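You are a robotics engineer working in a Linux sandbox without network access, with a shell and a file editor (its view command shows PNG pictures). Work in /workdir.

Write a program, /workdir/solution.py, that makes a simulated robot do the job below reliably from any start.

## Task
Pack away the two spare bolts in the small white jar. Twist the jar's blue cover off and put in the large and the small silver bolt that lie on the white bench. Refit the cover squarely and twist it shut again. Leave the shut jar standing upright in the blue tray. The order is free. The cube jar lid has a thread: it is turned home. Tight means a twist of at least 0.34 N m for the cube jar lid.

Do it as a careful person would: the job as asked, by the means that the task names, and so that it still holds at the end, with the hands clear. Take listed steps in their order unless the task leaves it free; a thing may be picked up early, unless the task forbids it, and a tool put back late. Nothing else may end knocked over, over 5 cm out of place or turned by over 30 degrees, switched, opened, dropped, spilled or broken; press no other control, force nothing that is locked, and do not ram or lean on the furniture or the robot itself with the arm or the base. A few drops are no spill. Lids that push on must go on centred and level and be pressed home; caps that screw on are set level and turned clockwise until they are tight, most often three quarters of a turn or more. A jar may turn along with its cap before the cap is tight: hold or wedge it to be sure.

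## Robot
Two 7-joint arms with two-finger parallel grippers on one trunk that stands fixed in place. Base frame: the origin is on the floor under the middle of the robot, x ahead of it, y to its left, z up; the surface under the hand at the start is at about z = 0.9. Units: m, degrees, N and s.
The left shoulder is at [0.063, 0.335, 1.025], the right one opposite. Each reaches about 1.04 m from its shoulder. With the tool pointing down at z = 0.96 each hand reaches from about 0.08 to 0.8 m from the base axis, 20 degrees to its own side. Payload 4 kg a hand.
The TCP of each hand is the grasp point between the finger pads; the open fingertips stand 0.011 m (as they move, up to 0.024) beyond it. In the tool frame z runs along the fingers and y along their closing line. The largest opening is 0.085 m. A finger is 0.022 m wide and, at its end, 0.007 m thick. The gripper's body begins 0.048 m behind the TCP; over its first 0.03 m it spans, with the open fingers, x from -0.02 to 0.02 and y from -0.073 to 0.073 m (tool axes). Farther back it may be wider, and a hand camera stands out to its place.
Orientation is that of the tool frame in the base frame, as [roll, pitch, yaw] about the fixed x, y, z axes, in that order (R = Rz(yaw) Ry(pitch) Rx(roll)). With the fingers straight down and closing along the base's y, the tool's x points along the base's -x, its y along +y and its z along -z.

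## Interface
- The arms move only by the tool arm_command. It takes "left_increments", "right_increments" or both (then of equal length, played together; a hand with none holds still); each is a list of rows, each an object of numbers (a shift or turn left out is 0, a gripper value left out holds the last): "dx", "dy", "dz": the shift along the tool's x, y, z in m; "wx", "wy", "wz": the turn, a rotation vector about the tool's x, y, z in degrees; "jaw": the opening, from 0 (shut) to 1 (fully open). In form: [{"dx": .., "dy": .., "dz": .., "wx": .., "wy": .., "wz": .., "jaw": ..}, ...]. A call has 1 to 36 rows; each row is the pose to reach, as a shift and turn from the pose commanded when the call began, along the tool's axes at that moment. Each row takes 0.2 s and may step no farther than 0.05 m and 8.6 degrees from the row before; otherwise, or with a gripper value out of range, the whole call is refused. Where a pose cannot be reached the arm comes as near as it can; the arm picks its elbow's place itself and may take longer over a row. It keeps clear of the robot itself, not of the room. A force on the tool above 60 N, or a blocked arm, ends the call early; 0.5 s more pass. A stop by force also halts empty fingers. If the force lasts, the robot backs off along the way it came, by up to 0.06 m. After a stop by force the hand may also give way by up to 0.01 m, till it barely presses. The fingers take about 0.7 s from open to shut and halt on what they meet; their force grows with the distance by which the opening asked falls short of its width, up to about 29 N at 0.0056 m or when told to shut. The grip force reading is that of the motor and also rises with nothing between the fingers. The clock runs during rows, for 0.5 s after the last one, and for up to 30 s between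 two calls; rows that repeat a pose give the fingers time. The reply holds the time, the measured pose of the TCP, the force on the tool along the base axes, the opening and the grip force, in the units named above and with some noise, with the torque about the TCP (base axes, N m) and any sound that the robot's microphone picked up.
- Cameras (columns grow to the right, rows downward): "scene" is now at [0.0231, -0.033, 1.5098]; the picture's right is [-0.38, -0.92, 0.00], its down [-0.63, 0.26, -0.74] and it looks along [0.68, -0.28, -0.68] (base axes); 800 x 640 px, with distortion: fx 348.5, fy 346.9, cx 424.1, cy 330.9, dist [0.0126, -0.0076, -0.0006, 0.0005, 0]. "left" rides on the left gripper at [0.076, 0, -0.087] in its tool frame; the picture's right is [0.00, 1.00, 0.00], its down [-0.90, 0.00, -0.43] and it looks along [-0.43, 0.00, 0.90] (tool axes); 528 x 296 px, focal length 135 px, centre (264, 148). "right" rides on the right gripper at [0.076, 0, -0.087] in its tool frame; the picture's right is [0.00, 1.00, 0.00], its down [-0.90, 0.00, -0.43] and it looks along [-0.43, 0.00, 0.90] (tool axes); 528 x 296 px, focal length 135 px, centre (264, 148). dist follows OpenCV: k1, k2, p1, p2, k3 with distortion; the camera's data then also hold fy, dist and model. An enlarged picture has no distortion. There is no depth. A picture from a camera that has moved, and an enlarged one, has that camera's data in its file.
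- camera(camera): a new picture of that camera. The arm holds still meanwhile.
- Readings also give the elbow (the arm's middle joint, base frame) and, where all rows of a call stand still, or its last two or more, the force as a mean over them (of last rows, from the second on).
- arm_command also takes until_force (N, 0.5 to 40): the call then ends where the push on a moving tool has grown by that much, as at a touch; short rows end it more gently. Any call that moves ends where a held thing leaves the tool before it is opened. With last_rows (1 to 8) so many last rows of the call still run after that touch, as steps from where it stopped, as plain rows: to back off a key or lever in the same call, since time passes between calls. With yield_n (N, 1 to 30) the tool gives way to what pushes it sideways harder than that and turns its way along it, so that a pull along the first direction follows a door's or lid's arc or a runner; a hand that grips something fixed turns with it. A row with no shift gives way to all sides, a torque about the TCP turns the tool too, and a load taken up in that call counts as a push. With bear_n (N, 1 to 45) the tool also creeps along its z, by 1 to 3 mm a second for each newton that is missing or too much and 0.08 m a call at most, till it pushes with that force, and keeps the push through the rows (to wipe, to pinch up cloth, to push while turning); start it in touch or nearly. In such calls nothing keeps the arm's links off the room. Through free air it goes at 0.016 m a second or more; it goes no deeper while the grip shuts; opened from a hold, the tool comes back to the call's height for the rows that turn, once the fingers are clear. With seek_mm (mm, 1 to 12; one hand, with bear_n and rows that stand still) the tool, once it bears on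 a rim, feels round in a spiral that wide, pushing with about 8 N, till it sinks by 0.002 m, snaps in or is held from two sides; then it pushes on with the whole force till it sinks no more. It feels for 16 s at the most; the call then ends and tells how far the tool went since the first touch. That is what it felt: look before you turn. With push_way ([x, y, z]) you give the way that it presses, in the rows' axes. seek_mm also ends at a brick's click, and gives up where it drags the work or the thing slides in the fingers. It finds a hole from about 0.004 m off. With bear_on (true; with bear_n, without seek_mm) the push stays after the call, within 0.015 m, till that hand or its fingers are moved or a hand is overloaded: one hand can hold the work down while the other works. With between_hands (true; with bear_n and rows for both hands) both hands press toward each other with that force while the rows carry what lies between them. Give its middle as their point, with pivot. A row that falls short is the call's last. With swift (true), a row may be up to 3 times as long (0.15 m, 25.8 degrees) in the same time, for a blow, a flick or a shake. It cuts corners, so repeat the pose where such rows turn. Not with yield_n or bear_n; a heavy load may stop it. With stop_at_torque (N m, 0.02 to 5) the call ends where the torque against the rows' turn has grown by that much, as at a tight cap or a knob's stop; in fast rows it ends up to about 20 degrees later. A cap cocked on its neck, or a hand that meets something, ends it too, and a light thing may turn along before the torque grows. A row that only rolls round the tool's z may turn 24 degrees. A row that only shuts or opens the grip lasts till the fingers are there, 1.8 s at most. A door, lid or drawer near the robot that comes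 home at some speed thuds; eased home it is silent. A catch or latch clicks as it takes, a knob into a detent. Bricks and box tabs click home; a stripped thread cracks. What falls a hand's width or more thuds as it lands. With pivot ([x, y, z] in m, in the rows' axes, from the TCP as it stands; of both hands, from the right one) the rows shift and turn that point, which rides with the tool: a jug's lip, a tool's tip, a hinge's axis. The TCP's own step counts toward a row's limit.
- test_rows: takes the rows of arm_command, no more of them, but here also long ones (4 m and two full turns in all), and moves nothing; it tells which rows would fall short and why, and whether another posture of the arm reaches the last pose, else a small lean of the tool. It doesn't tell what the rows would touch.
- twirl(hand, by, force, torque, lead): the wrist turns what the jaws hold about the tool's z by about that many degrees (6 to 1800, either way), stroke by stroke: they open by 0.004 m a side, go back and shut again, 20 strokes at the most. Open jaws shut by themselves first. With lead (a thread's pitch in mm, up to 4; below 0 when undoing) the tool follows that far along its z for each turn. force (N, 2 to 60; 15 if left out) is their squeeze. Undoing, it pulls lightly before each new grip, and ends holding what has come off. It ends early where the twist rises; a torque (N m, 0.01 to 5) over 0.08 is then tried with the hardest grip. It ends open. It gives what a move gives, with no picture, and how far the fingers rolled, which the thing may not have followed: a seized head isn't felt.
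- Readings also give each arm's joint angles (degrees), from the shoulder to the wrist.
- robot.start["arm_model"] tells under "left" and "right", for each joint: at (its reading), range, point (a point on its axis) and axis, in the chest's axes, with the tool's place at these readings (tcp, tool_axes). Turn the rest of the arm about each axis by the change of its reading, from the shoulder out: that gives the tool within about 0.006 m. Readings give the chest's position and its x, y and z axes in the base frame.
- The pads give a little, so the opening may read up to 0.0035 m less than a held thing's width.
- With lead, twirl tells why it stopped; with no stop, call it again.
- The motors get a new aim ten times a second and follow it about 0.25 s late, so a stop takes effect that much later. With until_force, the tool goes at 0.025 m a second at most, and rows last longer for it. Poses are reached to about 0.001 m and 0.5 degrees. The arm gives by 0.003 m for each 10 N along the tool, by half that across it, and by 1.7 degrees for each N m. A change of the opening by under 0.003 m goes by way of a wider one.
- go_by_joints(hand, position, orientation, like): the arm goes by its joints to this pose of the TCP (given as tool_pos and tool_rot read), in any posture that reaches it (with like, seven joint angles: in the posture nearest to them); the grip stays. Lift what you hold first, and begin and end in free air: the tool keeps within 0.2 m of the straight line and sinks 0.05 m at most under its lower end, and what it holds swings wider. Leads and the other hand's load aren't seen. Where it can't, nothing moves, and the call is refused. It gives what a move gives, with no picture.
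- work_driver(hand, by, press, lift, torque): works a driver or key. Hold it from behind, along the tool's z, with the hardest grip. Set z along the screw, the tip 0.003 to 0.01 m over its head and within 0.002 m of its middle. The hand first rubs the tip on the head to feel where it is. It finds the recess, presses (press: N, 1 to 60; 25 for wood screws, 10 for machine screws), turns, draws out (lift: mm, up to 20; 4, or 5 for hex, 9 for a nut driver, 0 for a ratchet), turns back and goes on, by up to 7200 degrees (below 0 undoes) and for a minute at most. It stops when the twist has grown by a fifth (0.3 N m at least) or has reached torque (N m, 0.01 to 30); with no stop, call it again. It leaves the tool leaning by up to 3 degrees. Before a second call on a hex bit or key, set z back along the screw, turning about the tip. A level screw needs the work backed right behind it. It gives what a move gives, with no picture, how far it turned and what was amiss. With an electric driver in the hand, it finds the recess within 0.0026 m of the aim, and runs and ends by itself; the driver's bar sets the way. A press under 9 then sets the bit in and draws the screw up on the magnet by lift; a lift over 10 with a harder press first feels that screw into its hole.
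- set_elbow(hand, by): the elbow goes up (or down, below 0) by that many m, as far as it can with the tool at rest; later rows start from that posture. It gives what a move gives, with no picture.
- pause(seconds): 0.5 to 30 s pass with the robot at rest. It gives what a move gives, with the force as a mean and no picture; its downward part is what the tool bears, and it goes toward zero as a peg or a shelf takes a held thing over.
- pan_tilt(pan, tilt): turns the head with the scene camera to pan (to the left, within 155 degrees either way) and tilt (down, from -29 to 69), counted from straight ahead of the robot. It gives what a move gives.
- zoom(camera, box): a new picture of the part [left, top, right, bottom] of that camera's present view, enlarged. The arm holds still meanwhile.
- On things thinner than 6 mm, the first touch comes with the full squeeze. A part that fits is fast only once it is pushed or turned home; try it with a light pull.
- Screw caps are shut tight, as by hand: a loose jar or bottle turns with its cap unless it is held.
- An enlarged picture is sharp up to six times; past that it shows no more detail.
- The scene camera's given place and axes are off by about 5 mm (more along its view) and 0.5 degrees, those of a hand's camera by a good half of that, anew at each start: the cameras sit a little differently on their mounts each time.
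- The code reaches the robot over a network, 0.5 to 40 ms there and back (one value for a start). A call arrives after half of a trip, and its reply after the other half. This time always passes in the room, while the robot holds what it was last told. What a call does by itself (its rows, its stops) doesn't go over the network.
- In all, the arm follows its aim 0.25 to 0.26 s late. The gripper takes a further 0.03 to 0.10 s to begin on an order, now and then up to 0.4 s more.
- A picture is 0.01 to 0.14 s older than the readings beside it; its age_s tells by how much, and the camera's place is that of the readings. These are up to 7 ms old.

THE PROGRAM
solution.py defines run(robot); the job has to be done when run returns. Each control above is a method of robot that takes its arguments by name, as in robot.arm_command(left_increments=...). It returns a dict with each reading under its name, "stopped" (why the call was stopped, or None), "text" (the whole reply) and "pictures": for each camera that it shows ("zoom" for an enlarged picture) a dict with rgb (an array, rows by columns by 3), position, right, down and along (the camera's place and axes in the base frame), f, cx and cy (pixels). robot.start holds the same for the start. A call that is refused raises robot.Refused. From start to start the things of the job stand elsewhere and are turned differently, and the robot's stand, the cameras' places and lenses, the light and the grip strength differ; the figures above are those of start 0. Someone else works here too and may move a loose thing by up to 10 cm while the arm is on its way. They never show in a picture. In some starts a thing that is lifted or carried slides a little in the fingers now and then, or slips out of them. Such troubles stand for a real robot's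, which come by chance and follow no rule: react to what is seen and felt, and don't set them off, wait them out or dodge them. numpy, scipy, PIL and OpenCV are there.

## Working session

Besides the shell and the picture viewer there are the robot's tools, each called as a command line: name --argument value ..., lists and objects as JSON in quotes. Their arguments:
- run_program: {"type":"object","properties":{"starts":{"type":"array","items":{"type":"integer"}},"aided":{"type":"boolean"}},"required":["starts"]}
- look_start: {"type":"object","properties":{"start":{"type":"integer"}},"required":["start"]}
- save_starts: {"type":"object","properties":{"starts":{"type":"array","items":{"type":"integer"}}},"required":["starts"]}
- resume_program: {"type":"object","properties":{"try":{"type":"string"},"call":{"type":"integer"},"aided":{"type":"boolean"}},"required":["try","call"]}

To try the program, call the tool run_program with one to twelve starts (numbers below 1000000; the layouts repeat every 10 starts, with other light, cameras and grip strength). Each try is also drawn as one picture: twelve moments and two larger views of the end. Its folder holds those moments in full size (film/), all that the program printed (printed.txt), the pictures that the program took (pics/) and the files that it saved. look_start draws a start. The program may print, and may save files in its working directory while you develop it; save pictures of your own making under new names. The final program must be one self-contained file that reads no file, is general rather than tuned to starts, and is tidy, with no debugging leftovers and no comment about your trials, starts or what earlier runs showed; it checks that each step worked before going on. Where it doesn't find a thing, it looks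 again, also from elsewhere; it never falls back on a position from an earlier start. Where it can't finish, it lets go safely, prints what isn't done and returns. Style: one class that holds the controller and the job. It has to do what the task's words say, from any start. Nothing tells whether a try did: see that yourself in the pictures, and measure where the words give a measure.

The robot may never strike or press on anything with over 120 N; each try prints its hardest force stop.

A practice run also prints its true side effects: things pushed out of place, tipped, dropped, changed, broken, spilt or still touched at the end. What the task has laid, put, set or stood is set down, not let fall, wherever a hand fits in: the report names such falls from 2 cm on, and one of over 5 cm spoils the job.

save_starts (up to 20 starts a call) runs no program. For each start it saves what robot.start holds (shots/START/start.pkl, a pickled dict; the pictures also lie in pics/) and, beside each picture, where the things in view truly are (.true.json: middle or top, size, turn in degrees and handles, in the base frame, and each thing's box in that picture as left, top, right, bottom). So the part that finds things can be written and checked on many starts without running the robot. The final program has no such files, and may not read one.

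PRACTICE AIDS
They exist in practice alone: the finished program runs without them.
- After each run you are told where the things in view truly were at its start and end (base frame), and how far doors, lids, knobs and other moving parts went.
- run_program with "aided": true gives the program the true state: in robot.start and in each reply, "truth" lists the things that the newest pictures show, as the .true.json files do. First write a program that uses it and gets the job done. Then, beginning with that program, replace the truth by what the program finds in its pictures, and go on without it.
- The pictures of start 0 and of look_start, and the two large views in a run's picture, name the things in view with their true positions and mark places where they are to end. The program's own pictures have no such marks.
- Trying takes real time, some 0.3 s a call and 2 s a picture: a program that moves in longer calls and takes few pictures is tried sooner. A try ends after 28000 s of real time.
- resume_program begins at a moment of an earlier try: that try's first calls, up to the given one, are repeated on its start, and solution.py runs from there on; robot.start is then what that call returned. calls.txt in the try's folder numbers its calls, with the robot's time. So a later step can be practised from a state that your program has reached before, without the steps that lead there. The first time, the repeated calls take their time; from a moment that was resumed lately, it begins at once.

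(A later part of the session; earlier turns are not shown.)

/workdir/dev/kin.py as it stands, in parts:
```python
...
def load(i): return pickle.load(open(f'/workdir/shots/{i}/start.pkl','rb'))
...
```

run_program --starts '[10,11,12,13,4,15,16,17,18,19]' --aided true

```text
start 10: the program ran to its end; ended at 43 s after 27 calls; force stops 0; side effects: none; picture: runs/012_start10/film.png
truly, at the start (base frame, m): cube jar middle [0.47, 0.1, 0.938], turned -90.0 degrees; large bolt middle [0.536, 0.107, 0.907], turned 171.0 degrees; small bolt middle [0.397, -0.138, 0.905], turned -38.0 degrees; blue tray top [0.515, -0.309, 0.902], turned -18.0 degrees; cube jar lid middle [0.47, 0.1, 0.971], turned -90.0 degrees; blue tray middle [0.515, -0.309, 0.916], turned -18.0 degrees; fibreboard offcut middle [0.653, 0.113, 0.903], turned -125.0 degrees
truly, at the end (base frame, m): cube jar middle [0.47, 0.1, 0.938], turned -90.0 degrees; large bolt middle [0.536, 0.107, 0.907], turned 171.0 degrees; small bolt middle [0.397, -0.138, 0.905], turned -38.0 degrees; blue tray top [0.515, -0.309, 0.902], turned -18.0 degrees; marker pen middle [0.65, 0.39, 0.909], turned -78.0 degrees; belt conveyor middle [0.735, -0.702, 0.941], turned -92.0 degrees; blue tray middle [0.515, -0.309, 0.916], turned -18.0 degrees
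[1] pan_tilt t=1.2 stopped=None []
[2] go_by_joints t=6.3 stopped=None []
[3] go_by_joints t=11.5 stopped=None []
[4] camera t=None stopped=None ['taken']
[5] zoom t=None stopped=None ['2.95 times; it has an f, cx and cy of its own']
[6] zoom t=None stopped=None ['2.95 times; it has an f, cx and cy of its own']
[7] zoom t=None stopped=None ['2.95 times; it has an f, cx and cy of its own']
[10] camera t=None stopped=None ['taken']
[18] camera t=None stopped=None ['taken']
[23] camera t=None stopped=None ['taken']
[26] camera t=None stopped=None ['taken']

start 11: the program ran to its end; ended at 43 s after 27 calls; force stops 0; side effects: none; picture: runs/012_start11/film.png
truly, at the start (base frame, m): cube jar middle [0.52, 0.05, 0.938], turned -90.0 degrees; large bolt middle [0.408, 0.275, 0.907], turned 27.0 degrees; small bolt middle [0.381, 0.07, 0.905], turned -40.0 degrees; blue tray top [0.615, -0.194, 0.902], turned 60.0 degrees; cube jar lid middle [0.52, 0.05, 0.971], turned -90.0 degrees; blue tray middle [0.615, -0.194, 0.916], turned 60.0 degrees; usb stick middle [0.726, -0.035, 0.904], turned -70.0 degrees; fibreboard offcut middle [0.703, 0.064, 0.903], turned -125.0 degrees
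truly, at the end (base frame, m): cube jar middle [0.52, 0.05, 0.938], turned -90.0 degrees; large bolt middle [0.408, 0.275, 0.907], turned 27.0 degrees; small bolt middle [0.381, 0.07, 0.905], turned -40.0 degrees; blue tray top [0.615, -0.194, 0.902], turned 60.0 degrees
[1] pan_tilt t=1.2 stopped=None []
[2] go_by_joints t=6.6 stopped=None []
[3] go_by_joints t=11.2 stopped=None []
[4] camera t=None stopped=None ['taken']
[5] zoom t=None stopped=None ['2.95 times; it has an f, cx and cy of its own']
[6] zoom t=None stopped=None ['2.95 times; it has an f, cx and cy of its own']
[7] zoom t=None stopped=None ['2.95 times; it has an f, cx and cy of its own']
[10] camera t=None stopped=None ['taken']
[18] camera t=None stopped=None ['taken']
[23] camera t=None stopped=None ['taken']
[26] camera t=None stopped=None ['taken']

start 12: the program ran to its end; ended at 45 s after 27 calls; force stops 0; side effects: none; picture: runs/012_start12/film.png
truly, at the start (base frame, m): cube jar middle [0.57, 0.1, 0.938], turned -90.0 degrees; small bolt middle [0.439, 0.016, 0.905], turned 166.0 degrees; blue tray top [0.638, -0.332, 0.902], turned 25.0 degrees; cube jar lid middle [0.57, 0.1, 0.971], turned -90.0 degrees; blue tray middle [0.638, -0.332, 0.916], turned 25.0 degrees
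truly, at the end (base frame, m): cube jar middle [0.57, 0.1, 0.938], turned -90.0 degrees; large bolt middle [0.675, 0.259, 0.907], turned -98.0 degrees; small bolt middle [0.439, 0.016, 0.905], turned 166.0 degrees; blue tray top [0.638, -0.332, 0.902], turned 25.0 degrees
[1] pan_tilt t=1.2 stopped=None []
[2] go_by_joints t=6.2 stopped=None []
[3] go_by_joints t=11.2 stopped=None []
[4] camera t=None stopped=None ['taken']
[5] zoom t=None stopped=None ['2.95 times; it has an f, cx and cy of its own']
[6] zoom t=None stopped=None ['2.95 times; it has an f, cx and cy of its own']
[7] zoom t=None stopped=None ['2.95 times; it has an f, cx and cy of its own']
[10] camera t=None stopped=None ['taken']
[18] camera t=None stopped=None ['taken']
[23] camera t=None stopped=None ['taken']
[26] camera t=None stopped=None ['taken']

start 13: the program ran to its end; ended at 42 s after 27 calls; force stops 0; side effects: none; picture: runs/012_start13/film.png
truly, at the start (base frame, m): cube jar middle [0.47, 0.05, 0.938], turned -90.0 degrees; large bolt middle [0.46, 0.27, 0.907], turned -168.0 degrees; small bolt middle [0.46, -0.064, 0.905], turned -111.0 degrees; blue tray top [0.369, -0.321, 0.902], turned -5.0 degrees; cube jar lid middle [0.47, 0.05, 0.971], turned -90.0 degrees; blue tray middle [0.369, -0.321, 0.916], turned -5.0 degrees; fibreboard offcut middle [0.653, 0.063, 0.903], turned -125.0 degrees; usb stick middle [0.676, -0.035, 0.904], turned -70.0 degrees; yellow cube middle [0.7, -0.128, 0.915], turned -102.0 degrees; red cube middle [0.7, -0.175, 0.915], turned -89.0 degrees; green cube middle [0.7, -0.222, 0.915], turned -100.0 degrees; marker pen middle [0.65, 0.34, 0.909], turned -78.0 degrees
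truly, at the end (base frame, m): cube jar middle [0.47, 0.05, 0.938], turned -90.0 degrees; large bolt middle [0.46, 0.27, 0.907], turned -168.0 degrees; small bolt middle [0.46, -0.064, 0.905], turned -111.0 degrees; blue tray top [0.369, -0.321, 0.902], turned -5.0 degrees; blue tray middle [0.369, -0.321, 0.916], turned -5.0 degrees; belt conveyor middle [0.735, -0.752, 0.941], turned -92.0 degrees; marker pen middle [0.65, 0.34, 0.909], turned -78.0 degrees
[1] pan_tilt t=1.2 stopped=None []
[2] go_by_joints t=6.2 stopped=None []
[3] go_by_joints t=11.1 stopped=None []
[4] camera t=None stopped=None ['taken']
[5] zoom t=None stopped=None ['2.95 times; it has an f, cx and cy of its own']
[6] zoom t=None stopped=None ['2.95 times; it has an f, cx and cy of its own']
[7] zoom t=None stopped=None ['2.95 times; it has an f, cx and cy of its own']
[10] camera t=None stopped=None ['taken']
[18] camera t=None stopped=None ['taken']
[23] camera t=None stopped=None ['taken']
[26] camera t=None stopped=None ['taken']

start 4: the program ran to its end; ended at 43 s after 26 calls; force stops 0; side effects: none; picture: runs/012_start4/film.png
truly, at the start (base frame, m): cube jar middle [0.57, 0.05, 0.938], turned -90.0 degrees; small bolt middle [0.642, -0.15, 0.905], turned -65.0 degrees; blue tray top [0.539, -0.1, 0.902], turned -77.0 degrees; cube jar lid middle [0.57, 0.05, 0.971], turned -90.0 degrees; blue tray middle [0.539, -0.1, 0.916], turned -77.0 degrees
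truly, at the end (base frame, m): cube jar middle [0.57, 0.05, 0.938], turned -90.0 degrees; large bolt middle [0.671, 0.213, 0.907], turned 68.0 degrees; small bolt middle [0.642, -0.15, 0.905], turned -65.0 degrees; blue tray top [0.539, -0.1, 0.902], turned -77.0 degrees
[1] pan_tilt t=1.2 stopped=None []
[2] go_by_joints t=6.2 stopped=None []
[3] go_by_joints t=11.0 stopped=None []
[4] camera t=None stopped=None ['taken']
[5] zoom t=None stopped=None ['2.95 times; it has an f, cx and cy of its own']
[6] zoom t=None stopped=None ['2.95 times; it has an f, cx and cy of its own']
[7] zoom t=None stopped=None ['2.95 times; it has an f, cx and cy of its own']
[10] camera t=None stopped=None ['taken']
[18] camera t=None stopped=None ['taken']
[23] camera t=None stopped=None ['taken']

start 15: the program ran to its end; ended at 46 s after 30 calls; force stops 0; side effects: none; picture: runs/012_start15/film.png
truly, at the start (base frame, m): cube jar middle [0.47, 0.05, 0.938], turned -90.0 degrees; large bolt middle [0.349, -0.007, 0.907], turned -8.0 degrees; small bolt middle [0.508, -0.04, 0.905], turned 133.0 degrees; blue tray top [0.509, -0.191, 0.902], turned -88.0 degrees; cube jar lid middle [0.47, 0.05, 0.971], turned -90.0 degrees; blue tray middle [0.509, -0.191, 0.916], turned -88.0 degrees; marker pen middle [0.65, 0.34, 0.909], turned -78.0 degrees; fibreboard offcut middle [0.653, 0.064, 0.903], turned -125.0 degrees; red cube middle [0.7, -0.175, 0.915], turned -89.0 degrees; green cube middle [0.7, -0.222, 0.915], turned -100.0 degrees; yellow cube middle [0.7, -0.128, 0.915], turned -102.0 degrees; hex key middle [0.72, 0.23, 0.902], turned -110.0 degrees; usb stick middle [0.676, -0.035, 0.904], turned -70.0 degrees; yellow cube middle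 [0.758, -0.175, 0.915], turned -98.0 degrees; green cube middle [0.758, -0.222, 0.915], turned -85.0 degrees; blue cube middle [0.758, -0.128, 0.915], turned -87.0 degrees
truly, at the end (base frame, m): cube jar middle [0.47, 0.05, 0.938], turned -90.0 degrees; large bolt middle [0.349, -0.007, 0.907], turned -8.0 degrees; small bolt middle [0.508, -0.04, 0.905], turned 133.0 degrees; blue tray top [0.509, -0.191, 0.902], turned -88.0 degrees; belt conveyor middle [0.735, -0.752, 0.941], turned -92.0 degrees; marker pen middle [0.65, 0.34, 0.909], turned -78.0 degrees
[1] pan_tilt t=1.3 stopped=None []
[2] go_by_joints t=6.9 stopped=None []
[3] go_by_joints t=12.0 stopped=None []
[4] camera t=None stopped=None ['taken']
[5] zoom t=None stopped=None ['2.95 times; it has an f, cx and cy of its own']
[6] zoom t=None stopped=None ['2.95 times; it has an f, cx and cy of its own']
[7] zoom t=None stopped=None ['2.95 times; it has an f, cx and cy of its own']
[10] camera t=None stopped=None ['taken']
[13] camera t=None stopped=None ['taken']
[21] camera t=None stopped=None ['taken']
[26] camera t=None stopped=None ['taken']
[29] camera t=None stopped=None ['taken']

start 16: the program ran to its end; ended at 38 s after 24 calls; force stops 0; side effects: none; picture: runs/012_start16/film.png
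truly, at the start (base frame, m): cube jar middle [0.57, 0.05, 0.938], turned -90.0 degrees; large bolt middle [0.435, 0.315, 0.907], turned -64.0 degrees; small bolt middle [0.54, -0.169, 0.905], turned -14.0 degrees; blue tray top [0.497, -0.306, 0.902], turned 25.0 degrees; cube jar lid middle [0.57, 0.05, 0.971], turned -90.0 degrees; blue tray middle [0.497, -0.306, 0.916], turned 25.0 degrees
truly, at the end (base frame, m): cube jar middle [0.57, 0.05, 0.938], turned -90.0 degrees; large bolt middle [0.435, 0.315, 0.907], turned -64.0 degrees; small bolt middle [0.54, -0.169, 0.905], turned -14.0 degrees; blue tray top [0.497, -0.306, 0.902], turned 25.0 degrees; blue tray middle [0.497, -0.306, 0.916], turned 25.0 degrees
[1] pan_tilt t=1.2 stopped=None []
[2] go_by_joints t=6.1 stopped=None []
[3] go_by_joints t=11.0 stopped=None []
[4] camera t=None stopped=None ['taken']
[5] zoom t=None stopped=None ['2.95 times; it has an f, cx and cy of its own']
[6] zoom t=None stopped=None ['2.95 times; it has an f, cx and cy of its own']
[7] zoom t=None stopped=None ['2.95 times; it has an f, cx and cy of its own']
[10] camera t=None stopped=None ['taken']
[18] camera t=None stopped=None ['taken']
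[23] camera t=None stopped=None ['taken']

start 17: the program ran to its end; ended at 44 s after 27 calls; force stops 0; side effects: none; picture: runs/012_start17/film.png
truly, at the start (base frame, m): cube jar middle [0.52, 0.0, 0.938], turned -90.0 degrees; large bolt middle [0.411, 0.113, 0.907], turned -129.0 degrees; blue tray top [0.599, -0.177, 0.902], turned -31.0 degrees; cube jar lid middle [0.52, 0.0, 0.971], turned -90.0 degrees; blue tray middle [0.599, -0.177, 0.916], turned -31.0 degrees
truly, at the end (base frame, m): cube jar middle [0.52, 0.0, 0.938], turned -90.0 degrees; large bolt middle [0.411, 0.113, 0.907], turned -129.0 degrees; small bolt middle [0.62, 0.024, 0.905], turned -43.0 degrees; blue tray top [0.599, -0.177, 0.902], turned -31.0 degrees
[1] pan_tilt t=1.2 stopped=None []
[2] go_by_joints t=6.2 stopped=None []
[3] go_by_joints t=11.1 stopped=None []
[4] camera t=None stopped=None ['taken']
[5] zoom t=None stopped=None ['2.95 times; it has an f, cx and cy of its own']
[6] zoom t=None stopped=None ['2.95 times; it has an f, cx and cy of its own']
[7] zoom t=None stopped=None ['2.95 times; it has an f, cx and cy of its own']
[10] camera t=None stopped=None ['taken']
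[18] camera t=None stopped=None ['taken']
[23] camera t=None stopped=None ['taken']
[26] camera t=None stopped=None ['taken']

start 18: the program ran to its end; ended at 43 s after 27 calls; force stops 0; side effects: none; picture: runs/012_start18/film.png
truly, at the start (base frame, m): cube jar middle [0.47, 0.05, 0.938], turned -90.0 degrees; large bolt middle [0.507, 0.155, 0.907], turned 11.0 degrees; small bolt middle [0.458, 0.123, 0.905], turned 169.0 degrees; blue tray top [0.429, -0.48, 0.902], turned -9.0 degrees; cube jar lid middle [0.47, 0.05, 0.971], turned -90.0 degrees; fibreboard offcut middle [0.653, 0.063, 0.903], turned -125.0 degrees; blue tray middle [0.429, -0.48, 0.916], turned -9.0 degrees; marker pen middle [0.65, 0.34, 0.909], turned -78.0 degrees
truly, at the end (base frame, m): cube jar middle [0.47, 0.05, 0.938], turned -90.0 degrees; large bolt middle [0.507, 0.155, 0.907], turned 11.0 degrees; small bolt middle [0.458, 0.123, 0.905], turned 169.0 degrees; blue tray top [0.429, -0.48, 0.902], turned -9.0 degrees; blue tray middle [0.429, -0.48, 0.916], turned -9.0 degrees; belt conveyor middle [0.735, -0.752, 0.941], turned -92.0 degrees; marker pen middle [0.65, 0.34, 0.909], turned -78.0 degrees
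[1] pan_tilt t=1.3 stopped=None []
[2] go_by_joints t=6.3 stopped=None []
[3] go_by_joints t=11.5 stopped=None []
[4] camera t=None stopped=None ['taken']
[5] zoom t=None stopped=None ['2.95 times; it has an f, cx and cy of its own']
[6] zoom t=None stopped=None ['2.95 times; it has an f, cx and cy of its own']
[7] zoom t=None stopped=None ['2.95 times; it has an f, cx and cy of its own']
[10] camera t=None stopped=None ['taken']
[18] camera t=None stopped=None ['taken']
[23] camera t=None stopped=None ['taken']
[26] camera t=None stopped=None ['taken']

start 19: the program ran to its end; ended at 42 s after 27 calls; force stops 0; side effects: none; picture: runs/012_start19/film.png
truly, at the start (base frame, m): cube jar middle [0.52, 0.1, 0.938], turned -90.0 degrees; large bolt middle [0.411, 0.247, 0.907], turned 1.0 degrees; small bolt middle [0.408, -0.054, 0.905], turned 50.0 degrees; blue tray top [0.605, -0.171, 0.902], turned 37.0 degrees; cube jar lid middle [0.52, 0.1, 0.971], turned -90.0 degrees; blue tray middle [0.605, -0.171, 0.916], turned 37.0 degrees; fibreboard offcut middle [0.703, 0.113, 0.903], turned -125.0 degrees; marker pen middle [0.7, 0.39, 0.909], turned -78.0 degrees; hex key middle [0.77, 0.28, 0.902], turned -110.0 degrees; usb stick middle [0.726, 0.015, 0.904], turned -70.0 degrees
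truly, at the end (base frame, m): cube jar middle [0.52, 0.1, 0.938], turned -90.0 degrees; large bolt middle [0.411, 0.247, 0.907], turned 1.0 degrees; small bolt middle [0.408, -0.054, 0.905], turned 50.0 degrees; blue tray top [0.605, -0.171, 0.902], turned 37.0 degrees
[1] pan_tilt t=1.1 stopped=None []
[2] go_by_joints t=6.5 stopped=None []
[3] go_by_joints t=11.2 stopped=None []
[4] camera t=None stopped=None ['taken']
[5] zoom t=None stopped=None ['2.95 times; it has an f, cx and cy of its own']
[6] zoom t=None stopped=None ['2.95 times; it has an f, cx and cy of its own']
[7] zoom t=None stopped=None ['2.95 times; it has an f, cx and cy of its own']
[10] camera t=None stopped=None ['taken']
[18] camera t=None stopped=None ['taken']
[23] camera t=None stopped=None ['taken']
[26] camera t=None stopped=None ['taken']
```

```bash
cd /workdir; ls runs; grep -H MOVED runs/*/printed.txt
```

```text
002_start3
003_start3
004_start3
005_start3
006_start3
007_start3
008_start3
009_start3
010_start3
011_start3
012_start10
012_start11
012_start12
012_start13
012_start15
012_start16
012_start17
012_start18
012_start19
012_start4
```

```bash
cd /workdir/dev; cat > v0.py <<'E'
import numpy as np,cv2,pickle,glob
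def project(pic,P):
    d=P-pic['position']; z=np.maximum(d@pic['along'],1e-3)
    u=d@pic['right']/z; v=d@pic['down']/z
    if 'dist' in pic:
        k1,k2,p1,p2,k3=pic['dist']; r=np.minimum(u*u+v*v,3); s=1+r*(k1+r*(k2+r*k3))
        u,v=u*s+2*p1*u*v+p2*(r+2*u*u),v*s+p1*(r+2*v*v)+2*p2*u*v
    return np.stack([pic['cx']+pic['f']*u,pic['cy']+pic.get('fy',pic['f'])*v],-1)
def ortho(pic,z,lo,hi,res):
    X,Y=np.meshgrid(np.arange(lo[0],hi[0],res),np.arange(lo[1],hi[1],res))
    uv=project(pic,np.stack([X,Y,np.full_like(X,z)],-1)).astype('f4')
    return cv2.remap(pic['rgb'],uv[...,0],uv[...,1],cv2.INTER_CUBIC)
DATA={f.split('/')[-2]:pickle.load(open(f,'rb')) for f in sorted(glob.glob('../runs/012_*/data.pkl'))}
E
python3 -c "
from v0 import *
rows=[]
for k,D in DATA.items():
    row=[]
    T=D[-1]['truth']
    for n in ('large bolt','small bolt'):
        c=np.array(T[n]['centre'])
        tiles=[d for d in D if d['tag']=='tile']
        t=min(tiles,key=lambda d:np.abs(project(d['pic'],c)-[400,320]).max())
        ims=[ortho(t['pic'],.905,c-.04,c+.04,.0005)[:160,:160]]
        i=[j for j,d in enumerate(D) if d['tag']==n]
        for j in (i[0],i[0]+1,i[-1]): ims.append(ortho(D[j]['pic'],.905,c-.04,c+.04,.0005)[:160,:160])
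        row+=ims
    rows.append(np.hstack(row))
cv2.imwrite('../pics/a.png',np.vstack(rows)[...,::-1])
"
```

```text
(no output)
```

View /workdir/pics/a.png

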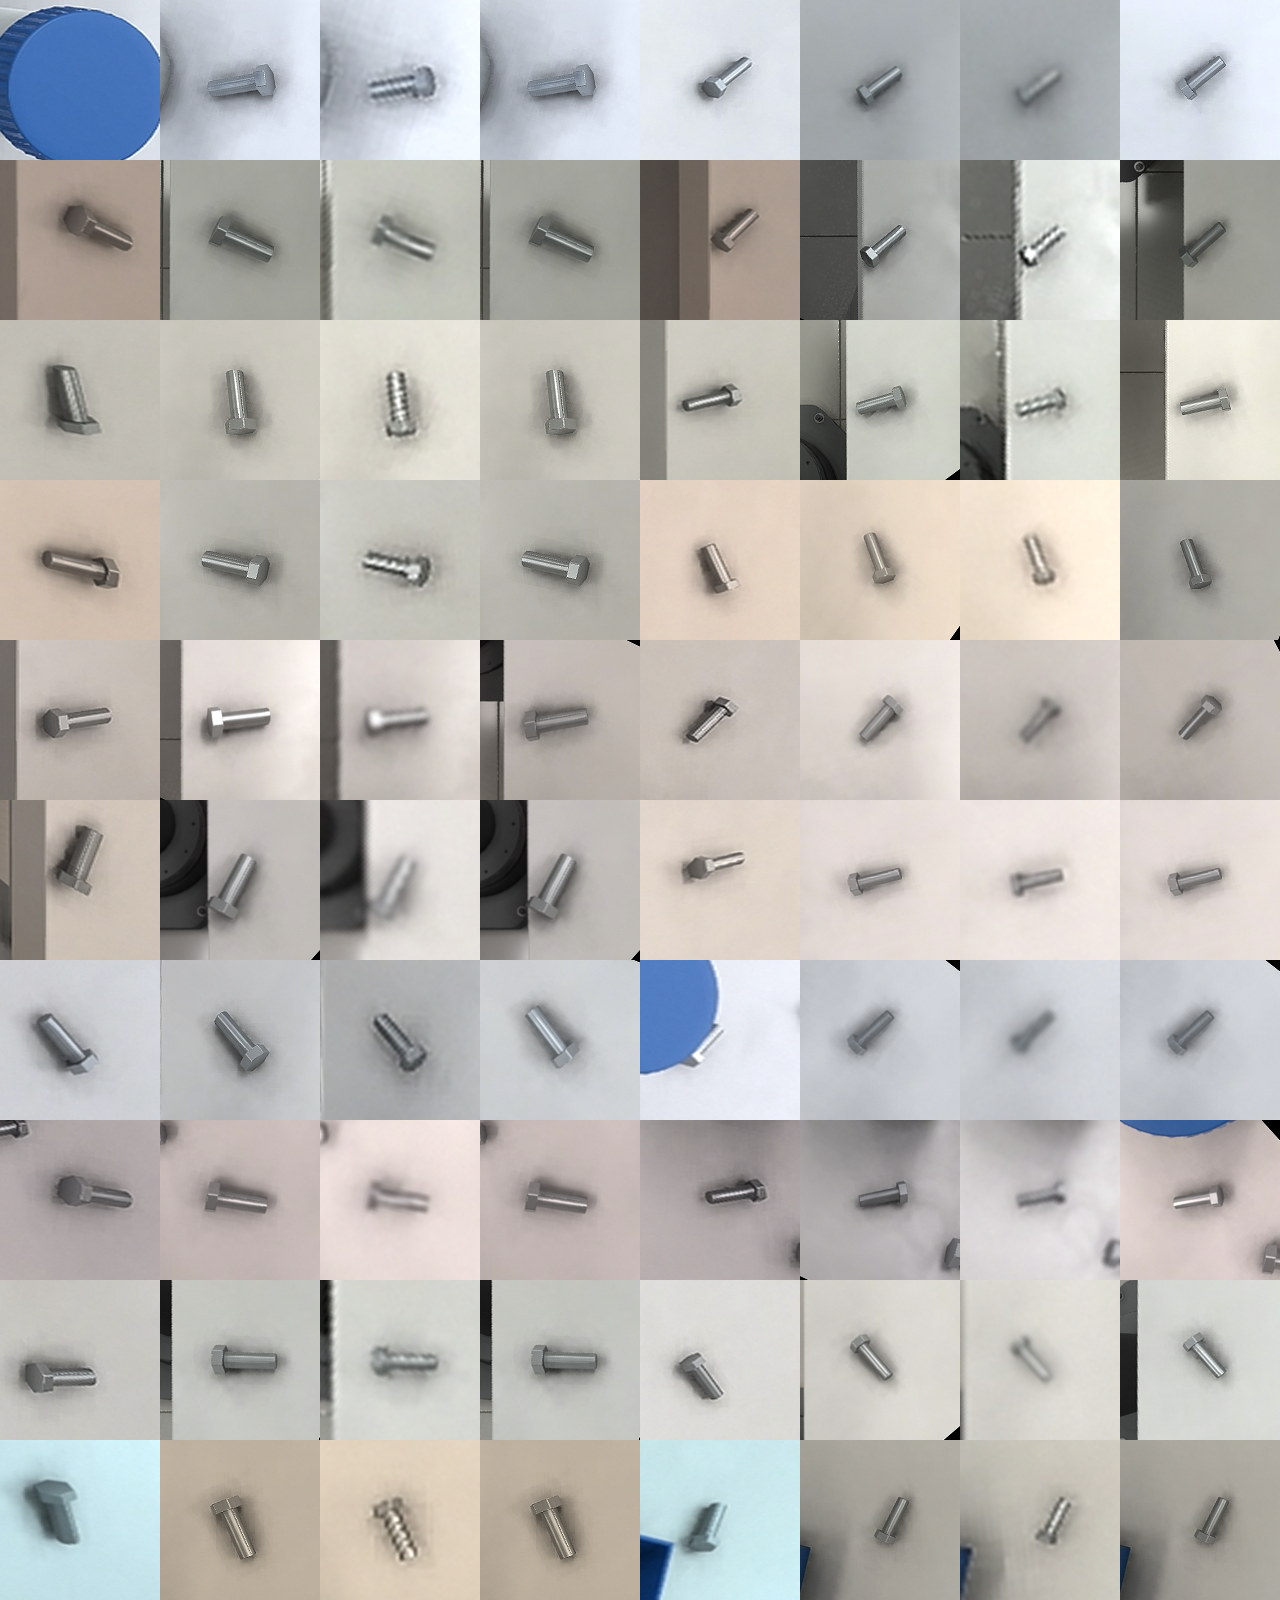

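```bash
cd /workdir; ls; ls dev; cat dev/lib0.py; cat dev/v0.py; cat dev/kin.py; nproc; free -g
```

```text
dev
pics
runs
shots
solution.py
start0
e1.py
e2.py
e3.py
e4.py
e5.py
e6.py
e7.py
e8.py
e9.py
g.py
kin.py
lib0.py
mont.py
v0.py
import numpy as np, cv2, pickle
from scipy.spatial.transform import Rotation as Rot
np.set_printoptions(precision=4,suppress=True,linewidth=170)
def frame(cam_az,pitch=90):
    a=np.radians(cam_az);t=np.radians(pitch)
    h=np.array([np.cos(a),np.sin(a),0]);u=np.array([0,0,1.])
    z=h*np.cos(t)-u*np.sin(t); x=h*np.sin(t)+u*np.cos(t)
    return np.c_[x,np.cross(z,x),z]
class X:
    def __init__(s,robot):
        s.r=robot; s.st=dict(robot.start); s.log=[]; s.cmd={h:s.est(h) for h in ('left','right')}
    def call(s,name,quiet=False,**kw):
        out=getattr(s.r,name)(**kw)
        s.st.update(out); s.log.append((name,kw,out))
        if not quiet:
            extra=[l for l in out['text'].split('\n') if not l.startswith(('left_','right_','chest','head','time_s','left joints','right joints','stopped in'))]
            if out.get('stopped') or extra or name!='arm_command': print(f"[{len(s.log)}] {name} t={out.get('time_s')} stopped={str(out.get('stopped'))[:110]}",extra)
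        return out
    def show(s,h):
        print('   ',h[0],*[f"{n}{s.st[h+'_'+k]}".replace(', ',' ') for n,k in (('p','tool_pos'),('r','tool_rot'),('F','contact_force'),('T','torque'),('w','grip_width'),('g','gripper_force'))],[round(v) for v in s.st[h+'_joint angles']])
    def pose(s,h):
        return np.array(s.st[h+'_tool_pos']),Rot.from_euler('xyz',s.st[h+'_tool_rot'],degrees=True).as_matrix()
    def est(s,h):
        p,R=s.pose(h); F=R.T@np.array(s.st[h+'_contact_force'])
        return p-R@(F*[.00015,.00015,.0003]), Rot.from_rotvec(-1.7*np.array(s.st[h+'_torque']),degrees=True).as_matrix()@R
    def move(s,h,p=None,R=None,step=0.035,jaw=None,hold=0,turn=8.0,**kw):
        p0,R0=s.cmd[h]; p=p0 if p is None else np.array(p,float); R=R0 if R is None else R
        d=R0.T@(p-p0); w=Rot.from_matrix(R0.T@R).as_rotvec(degrees=True)
        n=int(max(1,np.ceil(np.linalg.norm(d)/step),np.ceil(np.linalg.norm(w)/turn)))
        rows=[dict(zip(('dx','dy','dz','wx','wy','wz'),map(float,np.r_[d,w]*k/n))) for k in list(range(1,n+1))+[n]*hold]
        if jaw is not None:
            for r in rows: r['jaw']=jaw
        o=s.call('arm_command',**{h+'_increments':rows},**kw); s.show(h)
        e=s.est(h)
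        s.cmd[h]=e if o['stopped'] or 'bear_n' in kw or np.linalg.norm(e[0]-p)>0.003 else (p,R)
        return o
    def jaw(s,h,v,n=1,**kw):
        o=s.call('arm_command',**{h+'_increments':[{'jaw':v}]*n},**kw); s.show(h); return o
    def goto(s,h,p,R,like=None):
        kw={} if like is None else {'like':[float(v) for v in like]}
        o=s.call('go_by_joints',hand=h,position=[float(v) for v in p],orientation=[float(v) for v in Rot.from_matrix(R).as_euler('xyz',degrees=True)],**kw); s.show(h); s.cmd[h]=(np.array(p,float),R); return o
    def cam(s,c): return s.call('camera',camera=c)['pictures'][c]
    def zoom(s,c,box): return s.call('zoom',camera=c,box=[int(v) for v in box])['pictures']['zoom']
    def truth(s,name):
        for t in s.st.get('truth',[]) if isinstance(s.st.get('truth'),list) else s.st['truth']['things']:
            if t['name']==name and 'centre' in t: return t
    def save(s): pickle.dump(s.log,open('log.pkl','wb'))
def proj(pic,P):
    d=np.array(P)-pic['position']; z=d@pic['along']
    return np.array([pic['cx']+pic['f']*(d@pic['right'])/z,pic['cy']+pic.get('fy',pic['f'])*(d@pic['down'])/z])

def tr(x,c='left'):
    x.r_=x.call('camera',quiet=True,camera=c)
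    print('   TRUTH',*[(t['name'],t['centre'],t['yaw'],t['tilt']) for t in x.st['truth'] if 'centre' in t and ('jar' in t['name'] or 'bolt' in t['name'])])
import numpy as np,cv2,pickle,glob
def project(pic,P):
    d=P-pic['position']; z=np.maximum(d@pic['along'],1e-3)
    u=d@pic['right']/z; v=d@pic['down']/z
    if 'dist' in pic:
        k1,k2,p1,p2,k3=pic['dist']; r=np.minimum(u*u+v*v,3); s=1+r*(k1+r*(k2+r*k3))
        u,v=u*s+2*p1*u*v+p2*(r+2*u*u),v*s+p1*(r+2*v*v)+2*p2*u*v
    return np.stack([pic['cx']+pic['f']*u,pic['cy']+pic.get('fy',pic['f'])*v],-1)
def ortho(pic,z,lo,hi,res):
    X,Y=np.meshgrid(np.arange(lo[0],hi[0],res),np.arange(lo[1],hi[1],res))
    uv=project(pic,np.stack([X,Y,np.full_like(X,z)],-1)).astype('f4')
    return cv2.remap(pic['rgb'],uv[...,0],uv[...,1],cv2.INTER_CUBIC)
DATA={f.split('/')[-2]:pickle.load(open(f,'rb')) for f in sorted(glob.glob('../runs/012_*/data.pkl'))}
import numpy as np, pickle, cv2
from scipy.spatial.transform import Rotation as Rot
def load(i): return pickle.load(open(f'/workdir/shots/{i}/start.pkl','rb'))
class Arm:
    def __init__(s,start,hand):
        m=start['arm_model'][hand]; s.at=np.array(m['at']); s.rng=np.array(m['range']); s.pt=np.array(m['point'])+start['chest position']
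        s.ax=np.array(m['axis']); s.ax/=np.linalg.norm(s.ax,axis=1)[:,None]; s.tcp=np.array(m['tcp'])+start['chest position']; s.R0=np.array(m['tool_axes']).T
    def fk(s,q):
        R=np.eye(3); t=np.zeros(3); P=[];A=[]
        for i in range(7):
            P.append(R@s.pt[i]+t); A.append(R@s.ax[i])
            Ri=cv2.Rodrigues(s.ax[i]*np.radians(q[i]-s.at[i]))[0]
            t=R@(s.pt[i]-Ri@s.pt[i])+t; R=R@Ri
        return R@s.tcp+t,R@s.R0,np.array(P),np.array(A)
    def ik(s,p,R,q0,it=100):
        q=np.array(q0,float)
        for _ in range(it):
            pp,RR,P,A=s.fk(q)
            e=np.r_[p-pp,0.3*cv2.Rodrigues(R@RR.T)[0].ravel()]
            if np.linalg.norm(e)<2e-4: return q,True
            J=np.vstack([np.cross(A,pp-P).T,0.3*A.T])
            dq=np.degrees(J.T@np.linalg.solve(J@J.T+1e-4*np.eye(6),e))
            dq*=min(1,15/np.abs(dq).max())
            q=np.clip(q+dq,s.rng[:,0]+2,s.rng[:,1]-2)
        return q,False
def frame(cam_az,pitch=90):
    """tool looks down by pitch; with pitch 90 the camera stands at azimuth cam_az"""
    a=np.radians(cam_az);t=np.radians(pitch)
    h=np.array([np.cos(a),np.sin(a),0]);u=np.array([0,0,1.])
    z=h*np.cos(t)-u*np.sin(t); x=h*np.sin(t)+u*np.cos(t)
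    return np.c_[x,np.cross(z,x),z]
def ray(pic,u,v):
    fy=pic.get('fy',pic['f'])
    K=np.array([[pic['f'],0,pic['cx']],[0,fy,pic['cy']],[0,0,1]])
    n=cv2.undistortPoints(np.array([[[u,v]]],float),K,np.array(pic.get('dist',np.zeros(5)),float))[0,0]
    return n[0]*pic['right']+n[1]*pic['down']+pic['along']
def hit(pic,u,v,z):
    d=ray(pic,u,v); return pic['position']+d*(z-pic['position'][2])/d[2]
2
               total        used        free      shared  buff/cache   available
Mem:               3           0           3           0           0           3
Swap:              0           0           0
```

```bash
cd /workdir; cat dev/e9.py; ls runs; ls runs/011_start3; cat dev/e8.py
```

```text
SH={'left':np.array([0.063,0.335]),'right':np.array([0.063,-0.335])}
def run(robot):
    x=X(robot); x.show=lambda h:None
    data=[]; T={}
    rng=np.random.default_rng(int(abs(robot.start['head pan, tilt'][0])*10))
    mount={}
    for h in SH:
        p,R=x.pose(h); c=robot.start['pictures'][h]
        mount[h]=(R.T@(c['position']-p),R.T@c['right'],R.T@c['down'],R.T@c['along'],c['f'],c['cx'],c['cy'])
    def keep(tag,h,pic):
        for t in x.st['truth']:
            if 'centre' in t:
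                if t['name'] in T and np.linalg.norm(np.subtract(T[t['name']]['centre'],t['centre']))>0.004 and ('jar' in t['name'] or 'bolt' in t['name'] or 'blue tray' in t['name']): print('MOVED',t['name'],T[t['name']]['centre'],t['centre'],'at',tag,h,x.st['time_s'],x.st[h+'_tool_pos'] if h!='scene' else '')
                T[t['name']]=t
        data.append(dict(tag=tag,cam=h,pic=pic,truth=dict(T),pose=x.pose(h) if h!='scene' else None))
    def zo(tag,h,P,half):
        p,R=x.pose(h);m=mount[h]
        c=proj(dict(position=p+R@m[0],right=R@m[1],down=R@m[2],along=R@m[3],f=m[4],cx=m[5],cy=m[6]),P)
        keep(tag,h,x.call('zoom',quiet=True,camera=h,box=[int(v) for v in (c[0]-half*1.78,c[1]-half,c[0]+half*1.78,c[1]+half)])['pictures']['zoom'])
    def armaz(h,P):
        d=np.array(P[:2])-SH[h]; return np.degrees(np.arctan2(d[1],d[0]))
    def go(h,P,rel): x.move(h,P,frame(armaz(h,P)+rel),hold=2)
    park={'left':[0.36,0.55,1.17],'right':[0.36,-0.62,1.17]}
    try:
        x.call('pan_tilt',pan=0,tilt=52)
        for h,rel in (('left',-60),('right',60)):
            x.goto(h,park[h],frame(armaz(h,park[h])+rel),[-35,10,0,75,0,95,60])
        keep('base','scene',x.cam('scene')); base=data[-1]['pic']
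        for y in (0.3,-0.05,-0.4):
            c=proj(base,[0.48,y,0.9]); keep('tile','scene',x.zoom('scene',[c[0]-135,c[1]-108,min(799,c[0]+135),c[1]+108]))
        for h in ('right','left'):
            near=lambda n:n in T and np.linalg.norm(T[n]['centre'][:2]-SH[h])<0.645
            if near('cube jar lid'):
                for rel in (0,-90):
                    J=T['cube jar lid']['centre'][:2]
                    go(h,J+[1.04],rel); zo('lid',h,J+[0.975],52)
                keep('wide',h,x.cam(h))
                if h=='left':
                    J=T['cube jar lid']['centre'][:2]; a=armaz(h,J); P=np.r_[J,1.1]-0.076*frame(a)[:,0]
                    x.move(h,P,frame(a),hold=2); zo('overjar',h,J+[0.9],62)
            for n in ('large bolt','small bolt','blue tray'):
                if near(n):
                    J=T[n]['centre'][:2]
                    go(h,J+[1.03],rng.uniform(-70,70)); zo(n,h,J+[0.905],60 if 'tray' in n else 32)
                    if 'bolt' in n: keep('wide',h,x.cam(h))
            go(h,park[h],0)
    finally: pickle.dump(data,open('data.pkl','wb'))
002_start3
003_start3
004_start3
005_start3
006_start3
007_start3
008_start3
009_start3
010_start3
011_start3
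012_start10
012_start11
012_start12
012_start13
012_start15
012_start16
012_start17
012_start18
012_start19
012_start4
calls.txt
film
film.png
log.pkl
pics
printed.txt
solution.py
def run(robot):
    x=X(robot)
    def zo(h,P,half):
        p=x.cam(h); c=proj(p,P); x.zoom(h,[c[0]-half*1.7,c[1]-half,c[0]+half*1.7,c[1]+half])
    try:
        x.call('pause',seconds=0.5)
        x.cmd={h:x.est(h) for h in ('left','right')}
        J=np.array([0.47,0.05,0])
        x.move('left',[0.47,0.054,0.935],frame(-90,18)); x.jaw('left',1)
        x.move('left',[0.47,0.12,0.97],frame(-90,18))
        x.move('left',[0.47,0.2,1.05],frame(-90,18))
        x.move('right',[0.54,-0.2,1.02],frame(-30))
        x.move('right',[0.54,-0.2,0.935],frame(-30))
        x.move('right',[0.54,-0.2,0.905],frame(-30),step=0.003,until_force=3)
        x.jaw('right',1)
        x.move('right',[0.54,-0.2,1.0],frame(-30)); zo('right',[0.54,-0.2,0.914],45)
        x.goto('left',[0.46,0.3,1.1],frame(-20),[10,20,0,80,0,80,10])
        for h,name,P,yaw,wid in (('right','small bolt',[0.46,-0.064],-111,0.01),('left','large bolt',[0.46,0.27],12,0.013)):
            R=frame(yaw)
            x.move(h,P+[1.03],R,jaw=1); zo(h,P+[0.905],30)
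            x.move(h,P+[0.96],R,jaw=0.36,hold=3); zo(h,P+[0.905],30)
            x.move(h,P+[0.932],R)
            x.move(h,P+[0.915],R,step=0.002,until_force=3); zo(h,P+[0.905],30)
            z=x.pose(h)[0][2]
            x.move(h,P+[z+0.0015],R)
            x.jaw(h,0); tr(x,h)
            x.move(h,P+[1.02],R,step=0.02); tr(x,h); zo(h,P+[1.0],30)
            x.move(h,J+[0,0,1.02],R); zo(h,J+[0,0,0.97],55)
            x.move(h,J+[0,0,0.955],R,step=0.003,until_force=3); tr(x,h)
            z=x.pose(h)[0][2]
            x.move(h,J+[0,0,z+0.003],R); zo(h,J+[0,0,0.97],70)
            x.jaw(h,0.2,3); tr(x,h)
            x.move(h,J+[0,0,1.03],R)
            x.move(h,J+[0,0,1.01]-0.076*R[:,0],R,jaw=1,hold=3); zo(h,J+[0,0,0.94],45)
            x.move(h,[0.4,0.4 if h=='left' else -0.4,1.1],R)
        x.call('pan_tilt',pan=0,tilt=52)
        p=x.cam('scene');c=proj(p,[0.47,0.05,0.95]); x.zoom('scene',[c[0]-60,c[1]-50,c[0]+60,c[1]+50])
    finally: x.save()
```

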